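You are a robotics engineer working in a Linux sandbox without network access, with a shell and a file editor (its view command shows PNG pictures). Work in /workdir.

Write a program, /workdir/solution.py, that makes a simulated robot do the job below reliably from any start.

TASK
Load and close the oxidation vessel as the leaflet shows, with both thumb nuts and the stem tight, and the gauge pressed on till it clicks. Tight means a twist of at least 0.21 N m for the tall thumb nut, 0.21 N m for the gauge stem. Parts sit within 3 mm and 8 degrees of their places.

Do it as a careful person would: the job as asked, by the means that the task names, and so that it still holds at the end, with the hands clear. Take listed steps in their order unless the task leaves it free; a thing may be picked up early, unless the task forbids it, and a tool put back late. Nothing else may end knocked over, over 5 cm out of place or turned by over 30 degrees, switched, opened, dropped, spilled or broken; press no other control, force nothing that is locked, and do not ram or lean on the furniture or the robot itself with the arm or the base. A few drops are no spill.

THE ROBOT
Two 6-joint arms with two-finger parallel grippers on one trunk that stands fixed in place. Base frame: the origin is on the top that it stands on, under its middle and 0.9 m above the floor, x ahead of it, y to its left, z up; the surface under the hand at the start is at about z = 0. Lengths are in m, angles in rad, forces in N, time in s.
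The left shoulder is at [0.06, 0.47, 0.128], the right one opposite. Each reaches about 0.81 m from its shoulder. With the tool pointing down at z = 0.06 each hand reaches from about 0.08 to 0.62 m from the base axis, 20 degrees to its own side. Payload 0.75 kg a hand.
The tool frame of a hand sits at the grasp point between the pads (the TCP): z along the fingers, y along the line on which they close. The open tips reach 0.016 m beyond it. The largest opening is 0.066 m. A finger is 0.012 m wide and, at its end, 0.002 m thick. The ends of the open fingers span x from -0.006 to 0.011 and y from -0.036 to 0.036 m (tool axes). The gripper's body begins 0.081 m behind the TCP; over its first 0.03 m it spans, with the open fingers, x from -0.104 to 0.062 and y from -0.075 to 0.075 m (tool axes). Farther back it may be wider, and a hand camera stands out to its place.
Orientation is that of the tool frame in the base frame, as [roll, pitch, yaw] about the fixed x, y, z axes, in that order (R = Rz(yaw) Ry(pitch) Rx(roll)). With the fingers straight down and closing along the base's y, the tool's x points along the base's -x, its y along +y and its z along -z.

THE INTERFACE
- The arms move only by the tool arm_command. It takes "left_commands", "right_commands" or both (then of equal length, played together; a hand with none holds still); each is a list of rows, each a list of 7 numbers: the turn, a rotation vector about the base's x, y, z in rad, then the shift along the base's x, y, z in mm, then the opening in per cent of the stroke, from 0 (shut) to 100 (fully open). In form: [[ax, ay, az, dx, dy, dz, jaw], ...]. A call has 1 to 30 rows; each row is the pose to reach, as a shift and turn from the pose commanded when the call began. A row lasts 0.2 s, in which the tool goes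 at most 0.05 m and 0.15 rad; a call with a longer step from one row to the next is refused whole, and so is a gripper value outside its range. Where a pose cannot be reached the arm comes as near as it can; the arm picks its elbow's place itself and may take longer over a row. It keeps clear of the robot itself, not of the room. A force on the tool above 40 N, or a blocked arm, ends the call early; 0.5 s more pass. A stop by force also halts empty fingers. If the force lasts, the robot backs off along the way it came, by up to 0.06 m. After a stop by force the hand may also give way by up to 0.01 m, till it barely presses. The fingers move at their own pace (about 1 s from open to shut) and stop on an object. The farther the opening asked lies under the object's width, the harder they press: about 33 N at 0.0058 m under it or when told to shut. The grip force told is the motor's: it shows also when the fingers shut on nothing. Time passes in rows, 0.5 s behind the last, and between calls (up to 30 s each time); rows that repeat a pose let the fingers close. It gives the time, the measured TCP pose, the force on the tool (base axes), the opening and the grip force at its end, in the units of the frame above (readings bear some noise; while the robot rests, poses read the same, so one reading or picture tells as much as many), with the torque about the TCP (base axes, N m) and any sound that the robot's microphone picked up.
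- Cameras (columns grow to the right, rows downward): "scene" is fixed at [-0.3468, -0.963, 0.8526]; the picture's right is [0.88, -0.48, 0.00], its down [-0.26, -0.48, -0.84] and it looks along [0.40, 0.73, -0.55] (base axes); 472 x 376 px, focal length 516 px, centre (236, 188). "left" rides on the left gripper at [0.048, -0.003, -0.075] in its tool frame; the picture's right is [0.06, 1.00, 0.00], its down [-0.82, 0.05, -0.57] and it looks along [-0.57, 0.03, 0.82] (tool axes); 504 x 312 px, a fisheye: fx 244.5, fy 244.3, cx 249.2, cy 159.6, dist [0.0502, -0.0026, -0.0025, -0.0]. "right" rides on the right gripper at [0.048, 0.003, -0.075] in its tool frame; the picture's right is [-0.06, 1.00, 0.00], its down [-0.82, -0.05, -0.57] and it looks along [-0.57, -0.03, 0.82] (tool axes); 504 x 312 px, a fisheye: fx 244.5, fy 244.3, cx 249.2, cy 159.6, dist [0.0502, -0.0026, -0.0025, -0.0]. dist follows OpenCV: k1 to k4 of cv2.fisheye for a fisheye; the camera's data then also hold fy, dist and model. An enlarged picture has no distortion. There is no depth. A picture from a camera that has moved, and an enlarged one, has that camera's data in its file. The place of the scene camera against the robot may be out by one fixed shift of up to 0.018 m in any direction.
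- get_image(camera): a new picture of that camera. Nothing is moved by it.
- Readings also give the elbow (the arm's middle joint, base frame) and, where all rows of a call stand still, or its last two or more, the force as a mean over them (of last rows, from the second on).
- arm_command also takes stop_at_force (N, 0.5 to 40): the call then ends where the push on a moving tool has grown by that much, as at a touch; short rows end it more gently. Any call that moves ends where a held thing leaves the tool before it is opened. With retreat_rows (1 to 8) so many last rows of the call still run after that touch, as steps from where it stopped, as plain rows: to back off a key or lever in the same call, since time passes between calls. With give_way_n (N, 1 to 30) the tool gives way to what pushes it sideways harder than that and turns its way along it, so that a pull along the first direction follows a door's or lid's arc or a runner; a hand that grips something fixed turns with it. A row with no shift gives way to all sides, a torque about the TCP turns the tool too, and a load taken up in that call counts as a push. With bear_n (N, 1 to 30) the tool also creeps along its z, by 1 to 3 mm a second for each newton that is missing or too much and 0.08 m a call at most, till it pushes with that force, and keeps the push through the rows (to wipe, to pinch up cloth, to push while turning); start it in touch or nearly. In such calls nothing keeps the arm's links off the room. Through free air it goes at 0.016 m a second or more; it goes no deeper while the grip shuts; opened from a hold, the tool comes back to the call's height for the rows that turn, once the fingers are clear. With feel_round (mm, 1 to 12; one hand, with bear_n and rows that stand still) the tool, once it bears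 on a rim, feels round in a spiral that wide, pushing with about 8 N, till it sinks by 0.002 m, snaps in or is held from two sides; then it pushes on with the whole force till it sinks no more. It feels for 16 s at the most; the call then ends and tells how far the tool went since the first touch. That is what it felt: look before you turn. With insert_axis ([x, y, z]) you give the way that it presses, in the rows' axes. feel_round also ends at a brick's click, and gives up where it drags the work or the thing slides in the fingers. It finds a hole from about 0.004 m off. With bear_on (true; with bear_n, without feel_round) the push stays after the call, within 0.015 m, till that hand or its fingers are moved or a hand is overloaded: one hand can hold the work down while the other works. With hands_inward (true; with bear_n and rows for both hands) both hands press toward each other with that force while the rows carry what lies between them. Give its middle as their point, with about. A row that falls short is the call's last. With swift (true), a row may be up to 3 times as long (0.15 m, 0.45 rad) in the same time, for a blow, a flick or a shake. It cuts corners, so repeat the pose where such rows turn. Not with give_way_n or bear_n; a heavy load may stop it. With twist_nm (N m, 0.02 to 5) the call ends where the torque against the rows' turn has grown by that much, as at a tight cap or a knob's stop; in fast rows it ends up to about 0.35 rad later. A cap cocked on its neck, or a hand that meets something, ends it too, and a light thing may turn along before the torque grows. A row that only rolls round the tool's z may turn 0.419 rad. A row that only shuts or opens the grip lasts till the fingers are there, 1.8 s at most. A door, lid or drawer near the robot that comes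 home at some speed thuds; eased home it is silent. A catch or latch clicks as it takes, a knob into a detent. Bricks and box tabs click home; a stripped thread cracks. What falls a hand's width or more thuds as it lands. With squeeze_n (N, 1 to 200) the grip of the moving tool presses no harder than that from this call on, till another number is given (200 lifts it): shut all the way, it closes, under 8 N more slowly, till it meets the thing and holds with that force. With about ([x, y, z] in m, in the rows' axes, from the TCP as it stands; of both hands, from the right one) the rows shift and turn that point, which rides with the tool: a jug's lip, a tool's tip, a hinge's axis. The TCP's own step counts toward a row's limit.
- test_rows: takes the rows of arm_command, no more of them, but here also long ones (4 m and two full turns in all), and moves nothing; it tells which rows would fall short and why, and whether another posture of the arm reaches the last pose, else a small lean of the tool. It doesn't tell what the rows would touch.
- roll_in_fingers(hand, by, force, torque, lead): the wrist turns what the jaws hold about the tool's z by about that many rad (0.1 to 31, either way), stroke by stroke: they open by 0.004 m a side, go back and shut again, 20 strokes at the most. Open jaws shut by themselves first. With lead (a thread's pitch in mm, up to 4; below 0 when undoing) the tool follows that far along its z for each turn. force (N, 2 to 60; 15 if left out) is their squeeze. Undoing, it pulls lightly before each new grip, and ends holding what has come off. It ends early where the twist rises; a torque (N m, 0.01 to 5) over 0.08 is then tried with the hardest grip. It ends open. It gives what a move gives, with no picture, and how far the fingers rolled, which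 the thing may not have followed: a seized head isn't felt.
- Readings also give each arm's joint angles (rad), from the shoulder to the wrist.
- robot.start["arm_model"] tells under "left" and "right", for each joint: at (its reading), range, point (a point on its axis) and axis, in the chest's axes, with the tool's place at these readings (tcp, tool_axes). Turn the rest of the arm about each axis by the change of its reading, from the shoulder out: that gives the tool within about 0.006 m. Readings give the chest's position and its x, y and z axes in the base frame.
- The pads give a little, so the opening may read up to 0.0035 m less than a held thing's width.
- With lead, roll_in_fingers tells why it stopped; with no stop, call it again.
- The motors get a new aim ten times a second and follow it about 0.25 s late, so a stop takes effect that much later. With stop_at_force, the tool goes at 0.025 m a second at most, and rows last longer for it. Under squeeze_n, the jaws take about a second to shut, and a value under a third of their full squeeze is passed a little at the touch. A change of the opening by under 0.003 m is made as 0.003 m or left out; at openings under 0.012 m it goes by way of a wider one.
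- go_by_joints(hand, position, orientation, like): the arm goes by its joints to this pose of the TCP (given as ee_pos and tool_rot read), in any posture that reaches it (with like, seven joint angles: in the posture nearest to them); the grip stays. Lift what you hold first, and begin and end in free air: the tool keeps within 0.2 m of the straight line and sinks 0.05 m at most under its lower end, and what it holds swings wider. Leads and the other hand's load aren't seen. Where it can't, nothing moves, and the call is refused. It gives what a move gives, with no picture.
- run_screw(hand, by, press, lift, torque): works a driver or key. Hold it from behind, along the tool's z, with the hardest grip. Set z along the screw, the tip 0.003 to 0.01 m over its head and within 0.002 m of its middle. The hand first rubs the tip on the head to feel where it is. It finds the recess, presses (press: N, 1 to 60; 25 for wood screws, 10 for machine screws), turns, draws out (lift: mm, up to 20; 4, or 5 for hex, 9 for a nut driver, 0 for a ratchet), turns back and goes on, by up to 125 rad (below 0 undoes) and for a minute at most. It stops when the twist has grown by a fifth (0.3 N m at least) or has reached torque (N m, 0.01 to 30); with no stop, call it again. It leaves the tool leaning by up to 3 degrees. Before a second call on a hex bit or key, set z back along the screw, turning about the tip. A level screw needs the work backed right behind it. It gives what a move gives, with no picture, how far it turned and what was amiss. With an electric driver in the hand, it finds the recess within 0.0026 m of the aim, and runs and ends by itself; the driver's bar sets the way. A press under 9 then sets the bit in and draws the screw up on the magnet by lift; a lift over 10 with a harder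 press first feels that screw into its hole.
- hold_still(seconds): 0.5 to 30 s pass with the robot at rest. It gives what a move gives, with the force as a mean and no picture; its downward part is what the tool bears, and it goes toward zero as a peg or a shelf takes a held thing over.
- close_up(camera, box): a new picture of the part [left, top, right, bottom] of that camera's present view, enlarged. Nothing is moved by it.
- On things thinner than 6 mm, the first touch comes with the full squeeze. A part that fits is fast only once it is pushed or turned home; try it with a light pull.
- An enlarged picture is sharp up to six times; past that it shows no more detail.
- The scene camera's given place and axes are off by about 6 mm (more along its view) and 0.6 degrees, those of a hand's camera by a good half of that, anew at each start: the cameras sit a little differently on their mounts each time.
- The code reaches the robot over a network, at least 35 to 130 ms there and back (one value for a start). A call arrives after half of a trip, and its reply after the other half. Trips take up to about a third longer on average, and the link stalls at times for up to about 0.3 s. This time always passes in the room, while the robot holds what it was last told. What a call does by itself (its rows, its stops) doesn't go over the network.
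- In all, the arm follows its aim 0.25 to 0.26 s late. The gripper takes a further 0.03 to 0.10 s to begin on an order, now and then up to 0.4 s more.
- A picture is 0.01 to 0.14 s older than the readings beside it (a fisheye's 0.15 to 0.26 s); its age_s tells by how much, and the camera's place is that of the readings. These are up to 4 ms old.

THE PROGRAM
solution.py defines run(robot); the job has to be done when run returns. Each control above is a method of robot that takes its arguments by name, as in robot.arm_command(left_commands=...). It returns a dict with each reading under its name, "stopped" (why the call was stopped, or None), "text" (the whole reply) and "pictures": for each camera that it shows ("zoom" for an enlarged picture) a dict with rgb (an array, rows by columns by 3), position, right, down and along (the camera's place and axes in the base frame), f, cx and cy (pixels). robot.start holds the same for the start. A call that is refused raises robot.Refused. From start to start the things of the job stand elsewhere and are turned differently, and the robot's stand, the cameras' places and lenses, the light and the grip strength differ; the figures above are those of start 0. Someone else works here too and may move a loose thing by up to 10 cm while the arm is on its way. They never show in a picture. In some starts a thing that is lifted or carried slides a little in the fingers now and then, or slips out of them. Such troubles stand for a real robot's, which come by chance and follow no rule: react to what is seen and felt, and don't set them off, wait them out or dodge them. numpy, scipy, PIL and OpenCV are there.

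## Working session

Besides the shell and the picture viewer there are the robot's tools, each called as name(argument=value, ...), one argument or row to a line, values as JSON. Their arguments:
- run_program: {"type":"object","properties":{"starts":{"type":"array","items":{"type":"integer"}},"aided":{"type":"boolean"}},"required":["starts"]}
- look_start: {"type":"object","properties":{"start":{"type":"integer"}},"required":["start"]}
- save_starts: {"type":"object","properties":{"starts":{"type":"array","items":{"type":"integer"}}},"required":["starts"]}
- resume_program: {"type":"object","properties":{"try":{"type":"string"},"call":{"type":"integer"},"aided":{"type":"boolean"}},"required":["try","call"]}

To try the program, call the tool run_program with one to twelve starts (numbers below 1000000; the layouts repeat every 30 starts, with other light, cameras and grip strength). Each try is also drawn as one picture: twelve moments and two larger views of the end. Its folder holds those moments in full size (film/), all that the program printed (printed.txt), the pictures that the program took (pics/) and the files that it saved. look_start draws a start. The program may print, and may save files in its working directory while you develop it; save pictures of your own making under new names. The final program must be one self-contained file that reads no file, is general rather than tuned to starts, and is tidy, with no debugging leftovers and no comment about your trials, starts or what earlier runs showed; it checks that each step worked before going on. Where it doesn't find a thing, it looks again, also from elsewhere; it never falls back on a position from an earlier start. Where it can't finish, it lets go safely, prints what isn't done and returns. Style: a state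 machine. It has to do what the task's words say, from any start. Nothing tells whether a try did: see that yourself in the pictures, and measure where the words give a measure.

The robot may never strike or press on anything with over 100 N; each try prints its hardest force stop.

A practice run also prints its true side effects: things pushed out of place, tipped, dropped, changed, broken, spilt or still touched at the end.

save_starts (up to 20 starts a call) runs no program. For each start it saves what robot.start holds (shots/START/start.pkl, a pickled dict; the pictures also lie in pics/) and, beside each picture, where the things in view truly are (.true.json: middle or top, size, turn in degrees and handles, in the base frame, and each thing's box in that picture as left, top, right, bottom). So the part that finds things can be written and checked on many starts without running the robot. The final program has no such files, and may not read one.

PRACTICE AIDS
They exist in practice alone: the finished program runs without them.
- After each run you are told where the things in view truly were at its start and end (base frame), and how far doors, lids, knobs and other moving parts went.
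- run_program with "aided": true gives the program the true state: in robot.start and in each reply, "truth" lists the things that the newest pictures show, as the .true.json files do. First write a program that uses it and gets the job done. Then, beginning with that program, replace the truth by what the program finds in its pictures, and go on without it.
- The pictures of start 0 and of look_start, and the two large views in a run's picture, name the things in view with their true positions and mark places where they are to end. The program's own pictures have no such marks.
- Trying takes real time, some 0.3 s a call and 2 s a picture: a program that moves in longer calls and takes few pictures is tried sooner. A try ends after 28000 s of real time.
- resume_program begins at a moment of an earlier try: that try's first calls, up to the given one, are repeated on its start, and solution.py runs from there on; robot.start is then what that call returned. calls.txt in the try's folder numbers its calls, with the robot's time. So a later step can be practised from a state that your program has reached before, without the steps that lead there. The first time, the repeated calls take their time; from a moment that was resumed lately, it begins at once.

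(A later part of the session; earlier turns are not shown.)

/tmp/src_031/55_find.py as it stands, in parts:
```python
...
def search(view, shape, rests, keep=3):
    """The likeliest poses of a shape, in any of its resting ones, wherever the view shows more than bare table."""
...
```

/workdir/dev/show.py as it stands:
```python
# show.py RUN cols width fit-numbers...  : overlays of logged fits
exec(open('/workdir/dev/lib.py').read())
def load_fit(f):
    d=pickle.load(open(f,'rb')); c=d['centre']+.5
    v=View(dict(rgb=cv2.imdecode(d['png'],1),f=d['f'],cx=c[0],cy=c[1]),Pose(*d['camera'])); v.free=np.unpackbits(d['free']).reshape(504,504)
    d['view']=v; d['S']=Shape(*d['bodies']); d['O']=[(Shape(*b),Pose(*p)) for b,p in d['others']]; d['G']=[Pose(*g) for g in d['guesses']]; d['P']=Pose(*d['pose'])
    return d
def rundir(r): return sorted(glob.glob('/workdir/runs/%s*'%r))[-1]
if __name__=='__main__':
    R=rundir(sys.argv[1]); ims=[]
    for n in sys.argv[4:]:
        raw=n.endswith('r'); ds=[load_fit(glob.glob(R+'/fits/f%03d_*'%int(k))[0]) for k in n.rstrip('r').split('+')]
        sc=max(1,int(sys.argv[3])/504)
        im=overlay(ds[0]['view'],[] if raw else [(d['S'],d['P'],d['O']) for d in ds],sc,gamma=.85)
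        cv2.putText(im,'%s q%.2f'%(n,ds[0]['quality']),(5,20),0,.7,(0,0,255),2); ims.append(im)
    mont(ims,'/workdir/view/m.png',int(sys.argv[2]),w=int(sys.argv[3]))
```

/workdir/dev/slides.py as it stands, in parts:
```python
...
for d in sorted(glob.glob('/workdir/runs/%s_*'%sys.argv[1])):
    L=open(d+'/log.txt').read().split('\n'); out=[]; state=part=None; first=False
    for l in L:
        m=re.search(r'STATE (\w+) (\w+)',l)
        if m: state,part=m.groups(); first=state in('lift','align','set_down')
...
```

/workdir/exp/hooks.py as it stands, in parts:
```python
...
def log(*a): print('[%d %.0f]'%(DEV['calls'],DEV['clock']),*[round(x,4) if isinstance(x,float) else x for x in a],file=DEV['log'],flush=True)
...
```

```bash
cd /workdir && W=200 dev/lg 031_start39 140 154 "approach"; echo; W=200 dev/lg 031_start47 715 800 "approach|mix" | head -90
```

```text
[142 282] STATE check cover left
[143 282] f061_mix q 0.49 n 898 p [186.4 20.4 0.5] d [-0.7 0.2 1.4] lean 0.2
[143 282] f062_COVER q 0.59 n 588 p [185.8 20.4 100.8] d [-0.1 -0. -0.5] lean 0.6
[143 282] inspect cover 0.5924 [-0.03 0.25 -0.46] 0.7612
[143 282] TRUTH check cover [([0.189, 0.02, 0.11], 0, 0.101, 107.0)]
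[143 282] STATE plan spring left
[143 282] PLAN 0.86 left (22.4, 9, 4) tilt -15 [-1.04 1.1 1.77 -0.36 0.87 1.49] None
[143 282] STATE reach spring left
[146 291] f063_SPRING q 0.54 n 220 p [205.8 105.1 -4.5] d [-1.5 -2. -4.8] lean 0.1
[148 294] f064_SPRING q 0.47 n 427 p [205.1 104.9 -4.9] d [-0.8 -0.2 -0.4] lean 0.7
[148 294] grasp miss [-0.27 -0.07 19.91] 0.0195
[150 295] f065_SPRING q 0.45 n 479 p [205.7 104.7 -4.4] d [0.6 -0.3 0.6] lean 1.5
[150 295] grasp miss [0.84 0.43 0.29]
[150 295] TRUTH reach spring [([0.208, 0.107, 0.008], 0, 0.0, -95.0)]
[150 295] STATE lift spring left
[151 301] closed 0.0262 3.5
[152 302] TROUBLE lift the spring is not in the hand [([0.207, 0.109, 0.008], 0, 0.0, -96.0)]
[152 302] STATE recover spring left

[715 1276] stroke -0.2472 0.3097 [293.18 24.57 151.82] 0.0275 [5.8, -4.8, 0.4] [122.0]
[716 1277] stroke -0.2714 0.1789 [293.67 23.86 151.9 ] 0.0274 [6.4, -7.0, -1.1] [122.0]
[717 1278] stroke -0.2941 0.4087 [294.86 23.26 152.08] 0.0272 [7.9, -10.9, 1.1] [121.0]
[717 1278] STATE release stem left
[720 1282] STATE check stem left
[721 1282] f280_STEM q 0.55 n 568 p [286.9 20.7 133.9] d [-0.3 0.2 1.5] lean 0.6
[721 1282] inspect stem 0.5463 [0.09 0.22 1.47] 0.331
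[721 1282] TRUTH check stem [([0.29, 0.019, 0.164], 0, 0.134, 121.0)]
[721 1282] STATE plan gauge left
[722 1288] PLAN 0.66 right (52, 29, 6) tilt -30 [0.87 1.02 1.65 0.6 0.86 -1.7 ] None
[722 1288] STATE reach gauge right
[725 1295] f281_GAUGE q 0.58 n 338 p [276.9 -80.2 0.4] d [1.5 0. 1.1] lean 0.5
[727 1298] f282_GAUGE q 0.50 n 483 p [277.1 -80.7 1. ] d [0.2 -0.5 0.5] lean 0.6
[727 1298] grasp miss [1.63 0.2 33.41] 0.0329
[729 1301] f283_GAUGE q 0.51 n 488 p [277.1 -80.7 1.1] d [-0. 0. 0.2] lean 0.6
[729 1301] grasp miss [-1.15 -0.1 32.14] 0.0329
[731 1303] f284_GAUGE q 0.62 n 483 p [277.5 -80.8 1.8] d [0.4 -0.2 0.6] lean 0.3
[731 1303] grasp miss [0.3 -0.89 -0.4 ]
[731 1303] TRUTH reach gauge [([0.278, -0.083, 0.02], 0, 0.0, 79.0)]
[731 1303] STATE lift gauge right
[732 1305] closed 0.051 24.4
[733 1306] STOP arm_command stopped in row 4 (right hand): the held thing left the tool; the commanded pose is now the measured one
[733 1306] NOTE arm_command stopped in row 4 (right hand) the held thing left the tool; the commanded pose is now the measured one
[733 1306] TROUBLE lift the gauge is not in the hand [([0.274, -0.086, 0.02], 0, 0.0, 82.0)]
[733 1306] STATE recover gauge right
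[736 1310] STATE find gauge right
[738 1314] candidates [0.0]
[740 1316] candidates [(0.13), 0.0, 0.0]
[742 1319] candidates [(0.13), 0.0, 0.0]
[744 1321] candidates [(0.13), 0.0, 0.0]
[746 1324] candidates [(0.44), (0.13), (0.02), (0.0)]
[746 1324] located gauge 0.44 [0.28 -0.09 0.02] 29.0
[746 1324] TRUTH find gauge [([0.274, -0.085, 0.02], 0, 0.0, 82.0)]
[746 1324] STATE plan gauge right
[746 1324] PLAN 0.32 right (52, 29, 6) tilt -45 [0.95 1.1 1.77 0.42 0.62 -1.78] None
[746 1324] STATE reach gauge right
[749 1331] f285_GAUGE q 0.20 n 363 p [288.4 -86.8 -0.2] d [-2.2 5.7 1.4] lean 29.2
[749 1331] TROUBLE reach the gauge is not where it was [([0.274, -0.085, 0.02], 0, 0.0, 82.0)]
[749 1331] STATE recover gauge right
[752 1334] STATE find gauge right
[754 1338] candidates [0.0, 0.0]
[756 1339] candidates [(0.59), (0.35), 0.0, 0.0, 0.0]
[756 1339] located gauge 0.59 [0.27 -0.08 0.02] 0.0
[756 1339] TRUTH find gauge [([0.274, -0.085, 0.02], 0, 0.0, 82.0)]
[756 1339] STATE plan gauge right
[756 1339] PLAN 0.53 right (52, 29, 6) tilt 15 [0.97 1. 1.55 0.24 0.95 1.64] None
[756 1339] STATE reach gauge right
[760 1352] f286_GAUGE q 0.74 n 276 p [272.1 -83.2 -3. ] d [1.3 0.9 -0.3] lean 0.3
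[763 1358] f287_GAUGE q 0.56 n 423 p [272.2 -83.1 -2.1] d [0.1 0.1 0.9] lean 0.2
[763 1358] grasp miss [0.76 -0.45 27.32] 0.0278
[765 1359] f288_GAUGE q 0.56 n 434 p [272.5 -83.5 -1.7] d [0.4 -0.3 0.4] lean 0.1
[765 1359] grasp miss [-1.64 0.59 -1.29]
[765 1359] TRUTH reach gauge [([0.274, -0.085, 0.02], 0, 0.0, 82.0)]
[765 1359] STATE lift gauge right
[766 1361] closed 0.051 25.0
[768 1362] f289_GAUGE q 0.55 n 361 p [269.7 -86.3 38. ] d [-0.4 0.4 0.6] lean 0.4
[768 1362] held 0.051 [1.89 -0.28 6.9 ] [-0.47 0.18 -0.75]
[768 1362] STATE carry gauge right
[770 1374] STATE align gauge right
[771 1374] f290_GAUGE q 0.57 n 370 p [293.1 23.5 212.4] d [1.4 0.7 4.4] lean 1.2
[771 1374] miss [-5.11 -0.86 -13.37] [0.74 0.99 -0. ]
[773 1379] f292_GAUGE q 0.60 n 338 p [287.2 22. 198.5] d [0.1 -0. 0.1] lean 0.1
[773 1379] miss [0.83 0.92 0.36] [-0.06 0.01 -0. ]
[778 1391] f294_GAUGE q 0.59 n 345 p [289. 22.5 199. ] d [0. -0. 0.] lean 0.1
[778 1391] miss [-0.88 0.3 -0. ] [-0.11 -0.06 -0. ]
[780 1394] f296_GAUGE q 0.59 n 339 p [287.3 22.4 198.8] d [0. -0. -0.] lean 0.2
[780 1394] miss [0.65 0.45 0.25] [0.17 -0.03 0. ]
[780 1394] STATE insert gauge right
[782 1396] f298_GAUGE q 0.57 n 343 p [289.4 21.7 188.8] d [0. 0. 0.] lean 0.9
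[782 1396] lowered [1.52 -1.42 4.88] wanted 0.0 0.9422 [3.1, 6.8, 4.2]
[784 1399] f300_GAUGE q 0.56 n 347 p [289.7 21.9 188.6] d [0. -0. -0.] lean 2.1
[784 1399] lowered [2.01 -1.5 5.09] wanted 0.0 2.1192 [1.1, 4.4, 8.8]
[784 1399] TROUBLE insert the gauge does not go in [([0.29, 0.019, 0.205], 2, 0.184, -19.0)]
[784 1399] STATE recover gauge right
[785 1401] STATE set_down gauge right
[788 1412] f302_GAUGE q 0.59 n 351 p [272.4 -83. 19.7] d [0.8 -1.4 -4.3] lean 0.3
[788 1412] setting [0.27 -0.08 0.02] 0.2999
[789 1414] set [0.27 -0.08 -0. ] 0.3794
[792 1417] STATE plan gauge right
[792 1417] PLAN 0.69 right (52, 29, 6) tilt -30 [0.88 1.05 1.71 0.62 0.79 -1.62] None
[792 1417] STATE reach gauge right
[796 1427] f303_GAUGE q 0.58 n 333 p [273.5 -81.5 0.5] d [-0.1 0.5 2.2] lean 0.5
[800 1436] f304_GAUGE q 0.51 n 488 p [273.8 -82.2 1.2] d [0.3 -0.6 0.7] lean 0.6
[800 1436] grasp miss [-0.34 -0.54 32.32] 0.0329
```

```bash
cd /workdir && python3 dev/show.py 031_start47 3 640 289 290+291 298+299 55 86 87
```

```text
(no output)
```

View /workdir/view/m.png

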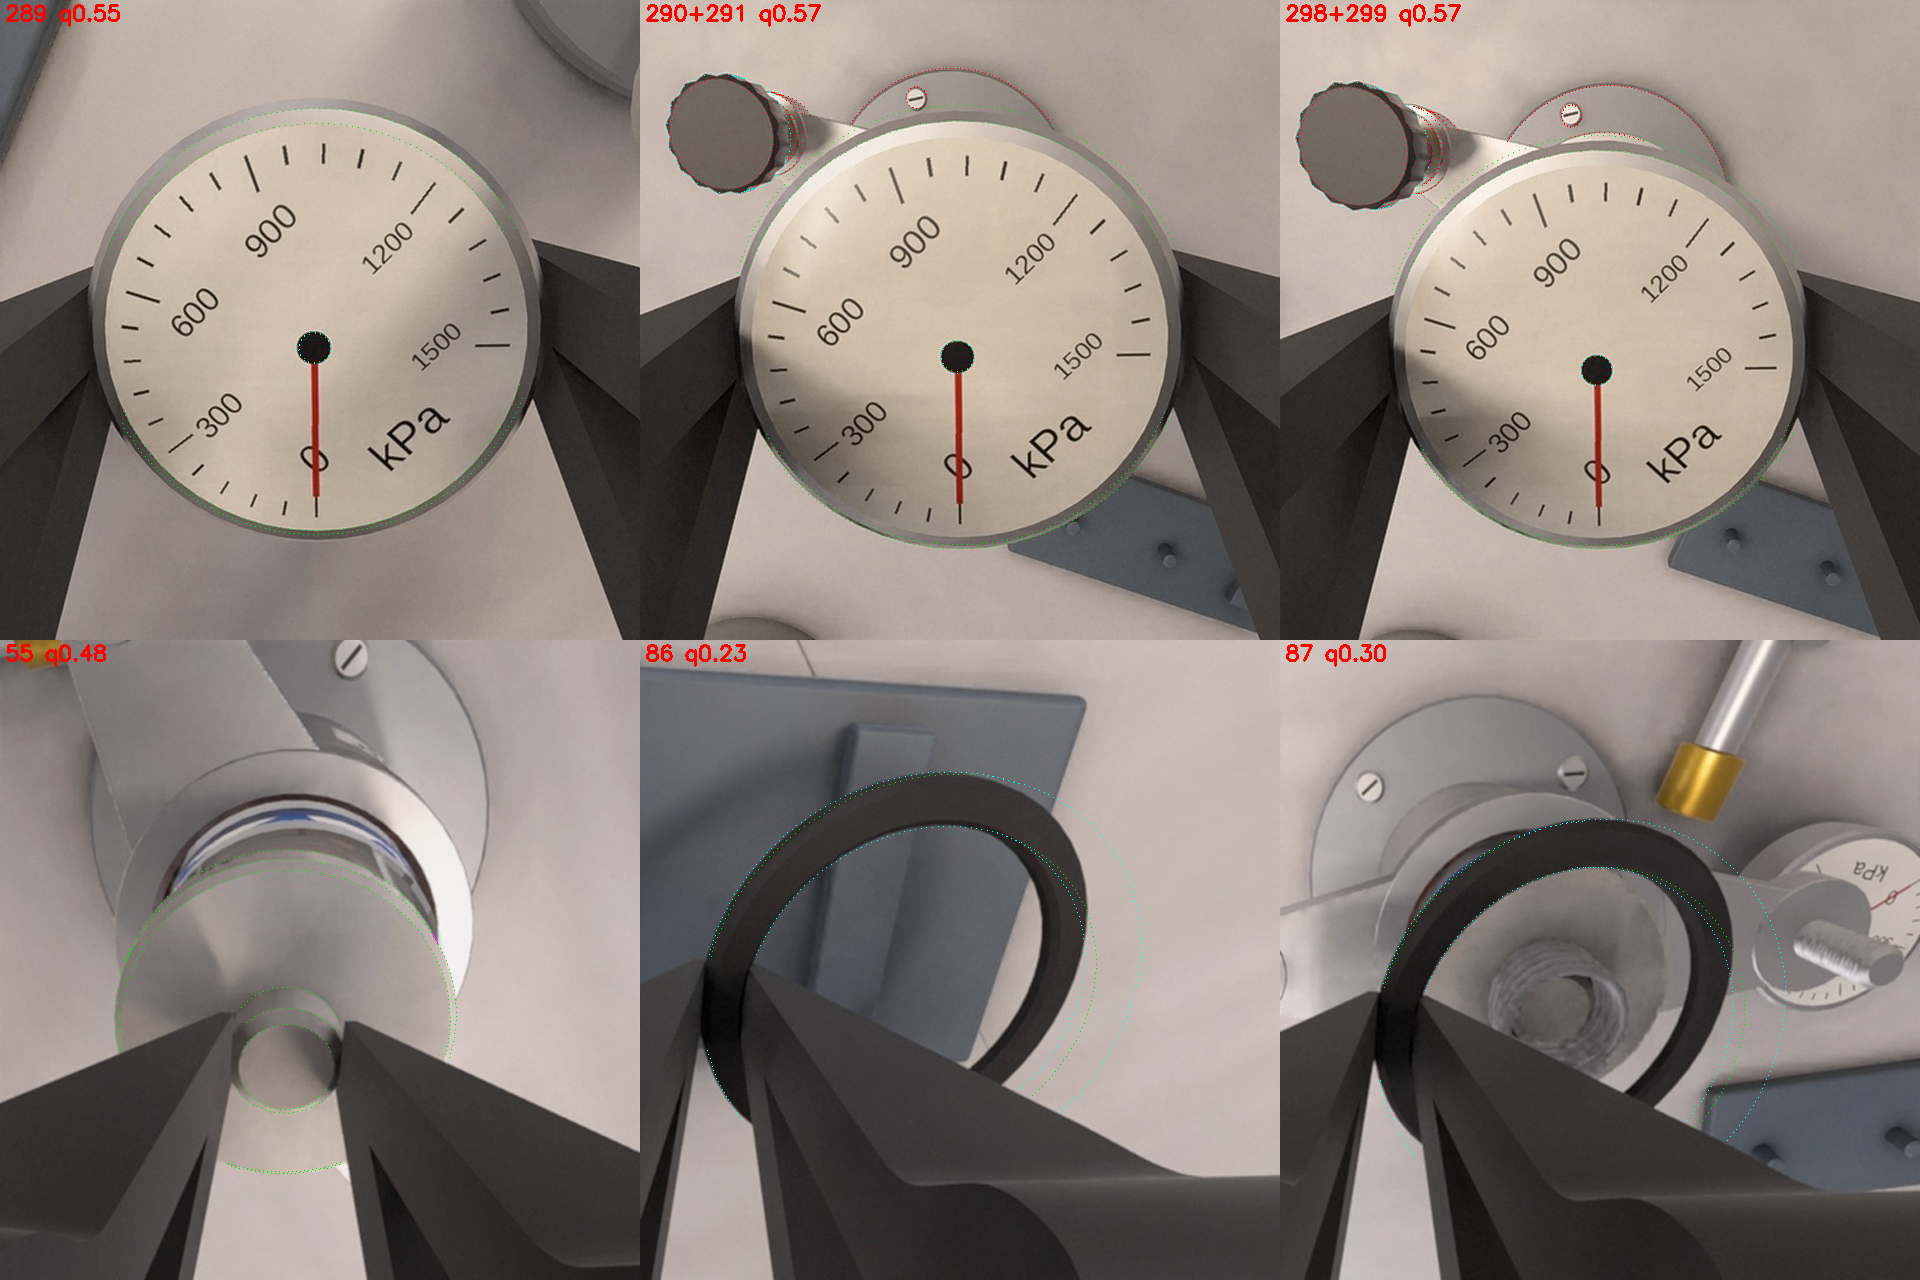

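```bash
cd /workdir && cat > dev/seg.py <<'EOF'
# seg.py RUNGLOB part regex : log lines of the states that concern a part
import re,glob,sys,os
for d in sorted(glob.glob('/workdir/runs/%s*'%sys.argv[1])):
    part=None; print('==',d.split('/')[-1]); n=0
    for l in open(d+'/log.txt'):
        m=re.search(r'STATE (\w+) (\w+)',l)
        if m: part=m[2]
        if re.fullmatch(sys.argv[2],part or '') and re.search(sys.argv[3],l):
            n+=1
            if n<=int(os.environ.get('N',99)): print('  ',re.sub(' +',' ',l.rstrip()).replace('[ ','[').replace('np.float64','')[:int(os.environ.get('W',200))])
EOF
python3 dev/seg.py 031 ring "closed|held|lowered|inspect|PRESS|TRUTH (insert|check)|PLAN"
```

```text
== 031_start31
   [171 333] PLAN 0.94 left (5.7, 2, 1.5) tilt 0 [-1.28 1.32 2.01 0.03 0.86 -1.39] None
   [179 346] closed 0.0056 12.8
   [181 348] held 0.0056 [3.69 26.17 13.77] [-0.86 -0.19 0.21]
   [189 364] lowered [0.27 -0.38 23.16] wanted 22.0 0.335 [0.7, 0.0, 1.5]
   [189 364] TRUTH insert ring [([0.24, -0.03, 0.113], 1, 0.111, 99.0)]
   [193 369] inspect ring 0.7517 [0.45 -0.09 0.28] 3.0496
   [193 369] TRUTH check ring [([0.241, -0.029, 0.09], 0, 0.088, 100.0)]
== 031_start32
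== 031_start34
   [189 360] PLAN 0.97 left (5.7, 2, 1.5) tilt 0 [-0.96 1.32 2.02 0.04 0.86 -1.22] None
   [197 372] closed 0.0052 27.5
   [199 374] held 0.0056 [2.93 26.42 13.42] [-0.61 -1.15 -0.27]
   [207 391] lowered [-0.13 -0.1 21.85] wanted 22.0 0.2962 [0.6, -1.6, 1.2]
   [207 391] TRUTH insert ring [([0.29, 0.02, 0.113], 0, 0.111, 93.0)]
   [211 395] inspect ring 0.7105 [-0.44 0.4 13.26] 11.3588
   [211 395] PLAN 0.90 left (51, 3, 0) tilt 0 [-1.12 0.81 0.95 0.05 1.42 -0.4 ] None
   [214 403] inspect ring 0.7452 [-0.36 0.58 13.18] 15.4292
   [216 407] inspect ring 0.3347 [-0.56 -1.66 1.93] 4.9161
   [218 409] inspect ring 0.798 [-0.84 0.54 -0.96] 1.7451
   [220 414] PRESS 5 [1.8, -1.0, 5.7] [295.43 16.94 107.23] [([0.289, 0.019, 0.09], 0, 0.088, 95.0)]
   [223 416] inspect ring 0.8665 [-0.82 0.66 -1.74] 1.5991
   [223 416] TRUTH check ring [([0.289, 0.019, 0.09], 0, 0.088, 95.0)]
== 031_start35
   [167 317] PLAN 0.74 right (5.7, 2, 1.5) tilt 0 [1.35 0.58 0.78 0.06 1.38 1.63] None
   [177 334] closed 0.0055 13.8
   [179 335] held 0.0055 [3.26 26.65 9.5 ] [-1.41 0.41 0.16]
   [185 345] lowered [1.13 0.42 23.22] wanted 22.0 0.7387 [1.1, 2.5, 8.2]
   [185 345] TRUTH insert ring [([0.34, -0.029, 0.114], 1, 0.112, -122.0)]
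   [189 349] inspect ring 0.5133 [1.47 0.69 -3.61] 5.0172
   [189 349] TRUTH check ring [([0.414, -0.038, 0.006], 171, -0.002, -73.0)]
== 031_start39
   [177 338] PLAN 0.98 left (5.7, 2, 1.5) tilt 0 [-1.3 1.39 2.1 -0.03 0.87 -1.39] None
   [185 351] closed 0.0057 11.8
   [187 352] held 0.0057 [3.55 26.93 14.38] [-1.24 -0.37 0.25]
   [199 377] lowered [-0.18 -0.3 22.19] wanted 22.0 0.1937 [0.3, -0.1, 2.3]
   [199 377] TRUTH insert ring [([0.19, 0.02, 0.113], 1, 0.111, 80.0)]
   [203 381] inspect ring 0.7362 [-0.18 0.56 12.01] 16.8122
   [203 381] PLAN 1.00 left (51, 3, 0) tilt 0 [-1.28 0.95 1.19 -0.03 1.35 0.47] None
   [206 388] inspect ring 0.5477 [0.36 0.32 10.25] 15.4273
   [208 391] inspect ring 0.3628 [-0.92 -0.06 0.94] 3.408
   [210 393] inspect ring 0.8689 [-0.26 0.92 -0.58] 2.3085
   [211 397] PRESS 5 [1.0, -1.9, 5.6] [185.84 15.55 107.25] [([0.188, 0.02, 0.09], 0, 0.088, 81.0)]
   [214 399] inspect ring 0.9162 [-0.04 1.04 -1.26] 1.6638
   [214 399] TRUTH check ring [([0.188, 0.02, 0.09], 0, 0.088, 81.0)]
== 031_start40
   [171 320] PLAN 0.53 left (5.7, 2, 1.5) tilt 0 [-0.84 1.34 2.04 0.04 0.88 -1.42] None
   [179 333] closed 0.0058 12.7
   [181 334] held 0.0058 [3.68 27.04 13.5 ] [-1.91 -0.89 -0.01]
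   [191 357] lowered [-0.43 -0.17 22.69] wanted 22.0 0.5998 [3.3, -6.4, 6.7]
   [191 357] TRUTH insert ring [([0.34, -0.03, 0.112], 1, 0.109, 109.0)]
   [195 362] inspect ring 0.8066 [0. 1.01 -0.96] 0.8515
   [195 362] TRUTH check ring [([0.34, -0.03, 0.09], 0, 0.088, 109.0)]
== 031_start44
   [168 311] PLAN 0.60 left (5.7, 2, 1.5) tilt 0 [-0.81 1.04 1.6 -0.05 0.96 -0.17] None
   [177 327] closed 0.0056 13.8
   [179 328] held 0.0056 [3.26 26.5 13.67] [-0.3 -0.32 -0.05]
   [197 364] lowered [0.12 -0.56 24.57] wanted 22.0 0.3074 [4.4, -6.8, 1.7]
   [197 364] TRUTH insert ring [([0.34, -0.03, 0.115], 1, 0.113, 113.0)]
   [201 368] inspect ring 0.4612 [-0.32 -0.19 9.09] 6.0952
   [202 374] PLAN 0.78 right (51, 3, 0) tilt 0 [1.01 0.78 0.89 0.01 1.44 -2.21] None
   [206 383] inspect ring 0.785 [-0.65 -0.05 13.59] 19.4769
   [209 390] inspect ring 0.4305 [-0.62 0.69 4.84] 4.3386
   [211 392] inspect ring 0.774 [-1.33 0.99 -0.67] 1.6131
   [213 396] PRESS 5 [-2.0, -1.2, 6.5] [327.98 -28.03 107.85] [([0.339, -0.032, 0.09], 0, 0.088, 116.0)]
   [216 399] inspect ring 0.8636 [-1.51 0.89 -0.65] 1.9175
   [216 399] TRUTH check ring [([0.339, -0.032, 0.09], 0, 0.088, 116.0)]
== 031_start47
   [176 325] PLAN 0.94 left (5.7, 2, 1.5) tilt 0 [-0.87 1.44 2.16 -0.03 0.83 -0.26] None
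   [184 338] closed 0.0056 12.9
   [186 340] held 0.0058 [4.26 26.67 14.19] [0.2 -5.07 0.04]
   [209 391] lowered [-0.53 -0.66 21.77] wanted 22.0 2.8064 [0.1, 0.5, 2.1]
   [209 391] TRUTH insert ring [([0.29, 0.02, 0.113], 3, 0.109, 86.0)]
   [213 395] inspect ring 0.8338 [-1.1 0.36 -1.16] 1.7493
   [213 395] TRUTH check ring [([0.29, 0.019, 0.09], 0, 0.088, 89.0)]
== 031_start49
   [162 290] PLAN 0.82 left (5.7, 2, 1.5) tilt 0 [0.48 1.57 2.31 -0.09 0.83 -2.49] None
   [171 311] closed 0.0057 12.9
   [173 312] held 0.0057 [3.08 26.67 12.89] [-1.66 -2.15 -0.48]
   [182 334] lowered [0.14 -0.28 22.55] wanted 22.0 0.3529 [1.1, -0.2, 0.8]
   [182 334] TRUTH insert ring [([0.29, 0.22, 0.113], 1, 0.11, -15.0)]
   [186 337] inspect ring 0.8455 [-0.07 0.93 -1.1 ] 1.8453
   [186 337] TRUTH check ring [([0.289, 0.22, 0.09], 0, 0.088, -15.0)]
== 031_start52
   [167 320] PLAN 0.94 left (5.7, 2, 1.5) tilt 0 [-1.36 1.48 2.22 0.05 0.87 -1.3 ] None
   [177 339] closed 0.0056 13.5
   [179 340] held 0.0056 [3.47 26.8 11.26] [-0.85 -0.68 0.17]
   [194 374] lowered [0.52 -0.06 24.31] wanted 22.0 0.3825 [0.3, -0.3, 7.3]
   [194 374] TRUTH insert ring [([0.24, 0.071, 0.114], 1, 0.112, 90.0)]
   [198 378] inspect ring 0.7248 [-0.86 -0.14 2.29] 1.7414
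   [198 378] TRUTH check ring [([0.24, 0.069, 0.09], 0, 0.088, 91.0)]
== 031_start55
   [186 366] PLAN 0.96 left (5.7, 2, 1.5) tilt 0 [-0.83 1.37 2.08 -0.02 0.85 -0.75] None
   [196 383] closed 0.0056 13.3
   [198 384] held 0.0056 [3.63 25.88 11.9 ] [-1.83 -1.54 0.06]
   [221 434] lowered [-0.92 -0.34 22.71] wanted 22.0 0.2697 [0.8, -1.2, 5.8]
   [221 434] TRUTH insert ring [([0.289, 0.019, 0.113], 0, 0.111, 90.0)]
   [225 439] inspect ring 0.8256 [-0.62 -0.21 -0.34] 1.6603
   [225 439] TRUTH check ring [([0.291, 0.019, 0.09], 0, 0.088, 91.0)]
== 031_start57
   [160 296] PLAN 1.00 left (5.7, 2, 1.5) tilt 0 [-0.94 1.35 2.06 0.06 0.9 -0.67] None
   [168 310] closed 0.0056 13.1
   [170 311] held 0.0053 [3.83 26.78 12.81] [-1.1 -1.32 0.27]
   [171 318] STOP arm_command stopped in row 29 (left hand): the held thing left the tool; the commanded pose is now the measured one
   [171 318] NOTE arm_command stopped in row 29 (left hand) the held thing left the tool; the commanded pose is now the measured one
   [171 318] TROUBLE carry the left arm was stopped: stopped in row 29 (left hand): the held thing left the tool; the commanded pose is now the measured one [([0.206, -0.038, 0.002], 0, 0.0, 119.0)]
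   [175 322] inspect ring 0.5053 [-0.67 1.67 -3.66] 3.0221
   [175 322] TRUTH check ring [([0.206, -0.038, 0.002], 0, 0.0, 119.0)]
```

```bash
cd /workdir && W=200 dev/lg 031_start35 172 240 "approach|STATE (release|check|plan|lift)" | head -90
```

```text
[173 330] f082_RING q 0.68 n 452 p [170.5 99. 18.5] d [-0. -0. -0.2] lean 0.3
[173 330] grasp miss [1.02 -0.38 8.89] 0.0085
[175 331] f083_RING q 0.66 n 481 p [170.7 99.1 18.6] d [0.2 0.1 0.1] lean 0.4
[175 331] grasp miss [0.85 -1.13 1.81]
[176 332] TRUTH reach ring [([0.174, 0.1, 0.018], 0, 0.016, -105.0)]
[177 334] closed 0.0055 13.8
[179 335] f084_RING q 0.63 n 398 p [172.4 95.8 55.9] d [1.5 -0.4 0.3] lean 0.7
[179 335] held 0.0055 [3.26 26.65 9.5 ] [-1.41 0.41 0.16]
[179 335] STATE carry ring right
[180 340] STATE align ring right
[181 340] f085_RING q 0.62 n 399 p [336.8 -28.3 130.2] d [-0.1 -0. -0.1] lean 0.7
[181 340] f086_mix q 0.47 n 876 p [338.5 -29.6 1. ] d [1.8 0.5 1. ] lean 0.2
[181 340] miss [1.9 -0.97 -15.35] [-0.56 0.47 -0. ]
[183 343] f087_RING q 0.61 n 388 p [338.6 -29. 119.9] d [0. -0. -0.] lean 0.6
[183 343] f088_mix q 0.47 n 826 p [338.2 -29.5 1. ] d [-0.3 0. -0. ] lean 0.2
[183 343] miss [-0.2 -0.2 -5.1] [-0.47 0.37 0. ]
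[183 343] STATE insert ring right
[185 345] f089_RING q 0.61 n 373 p [339.2 -28.5 113.1] d [0. -0. -0.] lean 0.7
[185 345] f090_mix q 0.55 n 800 p [337.5 -28.9 2.1] d [-0.4 0.5 1.1] lean 0.4
[185 345] lowered [1.13 0.42 23.22] wanted 22.0 0.7387 [1.1, 2.5, 8.2]
[185 345] TRUTH insert ring [([0.34, -0.029, 0.114], 1, 0.112, -122.0)]
[187 348] NOTE arm_command heard thud
[189 349] f091_mix q 0.40 n 1548 p [337.4 -29.2 1.7] d [0.4 -0.4 -0.4] lean 0.9
[189 349] f092_RING q 0.51 n 151 p [337.9 -27.9 85.9] d [-0.9 1.4 -3.6] lean 4.3
[189 349] inspect ring 0.5133 [1.47 0.69 -3.61] 5.0172
[189 349] TRUTH check ring [([0.414, -0.038, 0.006], 171, -0.002, -73.0)]
[189 349] PLAN 0.76 right (56, 26, 10) tilt 0 [0.56 0.94 1.43 0.06 1.1 -2. ] None
[189 349] STATE reach head right
[193 359] f093_HEAD q 0.75 n 558 p [433.6 -222.8 0. ] d [0. -0.1 -0.1] lean 0.5
[195 362] f094_HEAD q 0.66 n 692 p [433.5 -222.8 0.3] d [-0.1 -0. 0.2] lean 0.6
[195 362] grasp miss [-0.87 -0.33 40.37] 0.0408
[197 364] f095_HEAD q 0.61 n 802 p [434. -223. -0.] d [0.4 -0.1 -0.3] lean 0.4
[197 364] grasp miss [0.06 0.2 1.48]
[197 364] TRUTH reach head [([0.433, -0.224, 0.025], 0, 0.0, 58.0)]
[198 366] closed 0.0557 32.3
[200 368] f096_HEAD q 0.57 n 765 p [429.2 -226.4 32.5] d [-0.5 0.1 0.2] lean 1.5
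[200 368] held 0.0557 [3.36 0.21 5.44] [0.09 0.04 0.14]
[200 368] STATE carry head right
[201 373] STATE align head right
[202 373] f097_HEAD q 0.61 n 764 p [340.9 -27.9 132.8] d [-0. -0. 0.1] lean 0.7
[202 373] f098_mix q 0.52 n 428 p [337.7 -29.8 -0.6] d [1.3 -0.1 -0.6] lean 0.3
[202 373] miss [-2.56 -2.08 -19.43] [-0.52 0.45 -0.5 ]
[204 377] f099_HEAD q 0.60 n 765 p [338.6 -31. 110.4] d [0. 0. -0.] lean 0.5
[204 377] f100_mix q 0.55 n 440 p [337.4 -29.8 -0.2] d [-0.3 0.1 0.4] lean 0.4
[204 377] miss [-0.47 1.18 3.34] [0.43 -0.13 0.93]
[206 380] f101_HEAD q 0.60 n 765 p [338.2 -29.9 112.3] d [0. -0. 0.] lean 0.3
[206 380] f102_mix q 0.55 n 451 p [337.3 -29.6 -0.1] d [-0.1 0.1 0.2] lean 0.4
[206 380] miss [-0.11 0.17 1.6 ] [-0.2 0.17 -0.53]
[206 380] STATE insert head right
[208 382] f103_HEAD q 0.63 n 756 p [338.3 -29.2 103.4] d [0. -0. -0.] lean 0.5
[208 382] f104_mix q 0.56 n 459 p [337.4 -29.4 0.1] d [0.2 0.4 0.1] lean 0.5
[208 382] lowered [0.08 -0.02 11.35] wanted 9.0 0.4933 [3.7, 6.1, -3.7]
[210 384] f105_HEAD q 0.63 n 735 p [338.3 -29.8 96.9] d [-0. -0. -0.] lean 0.9
[210 384] f106_mix q 0.58 n 443 p [337.3 -29.5 0.1] d [-0.1 0.1 0. ] lean 0.6
[210 384] lowered [0.25 -0.78 4.77] wanted 0.0 0.9007 [2.3, 4.2, 7.8]
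[212 386] f107_HEAD q 0.63 n 738 p [338.6 -28.8 97.4] d [0. 0. -0.1] lean 2.0
[212 386] f108_mix q 0.58 n 421 p [337.2 -29.2 0. ] d [-0. 0.7 -0.1] lean 0.9
[212 386] lowered [0.56 -0.73 5.4 ] wanted 0.0 1.975 [0.2, 3.3, 14.8]
[212 386] TROUBLE insert the head does not go in [([0.34, -0.03, 0.121], 2, 0.093, 90.0)]
[212 386] STATE recover head right
[213 388] STATE carry head right
[214 391] STATE align head right
[215 391] f109_HEAD q 0.60 n 768 p [339.1 -27.5 125.2] d [0.1 0. 0.1] lean 0.4
[215 391] f110_mix q 0.53 n 452 p [338. -29. 1.3] d [1.6 -0.2 1.3] lean 1.0
[215 391] miss [-0.45 -3.47 -9.86] [0.26 0.3 0.19]
[218 397] f111_HEAD q 0.59 n 765 p [338.4 -31.1 116.4] d [-0. -0. -0.] lean 0.1
[218 397] f112_mix q 0.53 n 461 p [338. -29.2 1.7] d [0.1 -0.1 0.4] lean 1.0
[218 397] miss [0.38 0.05 -0.69] [0.02 0.05 -0.05]
[218 397] STATE insert head right
[220 399] f113_HEAD q 0.61 n 752 p [338. -30.8 102.7] d [0. 0. -0.] lean 0.2
[220 399] f114_mix q 0.56 n 479 p [337.4 -29.3 1.5] d [-0.4 -0. -0.3] lean 1.0
[220 399] lowered [-0.27 -0.19 9.18] wanted 9.0 0.1746 [3.6, 6.6, -3.2]
[222 400] f115_HEAD q 0.63 n 735 p [338.4 -30.4 97.3] d [-0. -0. -0.] lean 0.9
[222 400] f116_mix q 0.59 n 468 p [337.8 -28.9 2.2] d [0.5 0.7 0.7] lean 0.9
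[222 400] lowered [-0.48 -0.61 3.08] wanted 0.0 0.8894 [2.9, 5.4, 6.5]
[224 402] f117_HEAD q 0.62 n 738 p [338.6 -29.7 97.3] d [-0. 0. -0.] lean 1.4
[224 402] f118_mix q 0.62 n 450 p [337.8 -29. 2.5] d [-0.1 -0. 0.3] lean 0.8
[224 402] lowered [-0.17 0.12 2.77] wanted 0.0 1.4273 [1.6, 5.1, 11.8]
[224 402] TRUTH insert head [([0.34, -0.03, 0.121], 2, 0.094, 90.0)]
[228 406] f119_mix q 0.64 n 350 p [337.3 -29.6 -0.1] d [-0.2 -0.2 -2.6] lean 0.9
[228 406] f120_HEAD q 0.71 n 618 p [338.3 -30.5 89.2] d [-0.4 -0.6 -2.7] lean 0.8
[228 406] inspect head 0.7074 [-0.68 0.38 -2.75] 0.1038
[228 406] TRUTH check head [([0.34, -0.031, 0.113], 0, 0.088, 90.0)]
[229 414] PLAN 0.41 left (20, 1, 3.5) tilt 0 [-1.42 0.78 1.17 0.03 1.14 -1.1 ] None
[229 414] STATE reach washer left
[232 421] f121_WASHER q 0.71 n 181 p [139.4 -17.4 15.1] d [-0.7 0.6 -1.5] lean 0.1
[234 424] f122_WASHER q 0.62 n 354 p [139.3 -17.3 15.2] d [-0.1 0.1 0.2] lean 0.1
[234 424] grasp miss [0.34 0.24 9.76] 0.0105
[236 426] f123_WASHER q 0.60 n 402 p [139.1 -17. 15.2] d [-0.2 0.3 -0. ] lean 0.1
[236 426] grasp miss [0.55 0.76 0.99]
```

```bash
cd /workdir; wc -l src/*; ls dev exp runs | head -120
```

```text
   99 src/00_head.py
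  130 src/10_shape.py
  225 src/20_vision.py
  271 src/30_arm.py
  127 src/40_room.py
   92 src/45_parts.py
   23 src/50_survey.py
  103 src/55_find.py
  164 src/60_scene.py
  166 src/70_plan.py
  387 src/80_job.py
 1787 total
dev:
a1.py
ba1.py
ba2.py
base.py
base2.py
build.py
dbg.py
dims.py
em1.py
fing.py
hand.py
kin.py
lg
lib.py
mock.py
mont.py
seg.py
show.py
slides.py
sv.py
t_find.py
t_plan.py
vis0.py
vis1.py

exp:
e1.py
e10.py
e11.py
e2.py
e20.py
e21.py
e22.py
e3.py
e4.py
e5.py
e6.py
e7.py
e8.py
e9.py
hooks.py

runs:
003_start0
004_start0
005_start0
006_start0
007_start0
008_start0
008_start1
008_start7
009_start3
009_start7
010_start0
011_start2
011_start4
011_start5
012_start2
013_start4
014_start4
015_start4
016_start0
017_start0
017_start4
018_start0
018_start4
019_start0
019_start4
020_start0
020_start4
021_start0
021_start1
021_start4
022_start0
022_start1
022_start10
022_start11
022_start2
022_start3
022_start4
022_start5
022_start6
022_start7
022_start8
022_start9
023_start12
023_start13
023_start14
023_start15
023_start16
023_start17
023_start18
023_start19
023_start7
023_start8
024_start20
024_start21
024_start22
024_start23
024_start24
024_start25
024_start26
024_start27
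024_start28
024_start29
025_start30
025_start33
025_start37
026_start30
026_start33
026_start37
027_start30
027_start33
027_start37
027_start48
028_start48
029_start48
030_start48
031_start31
```

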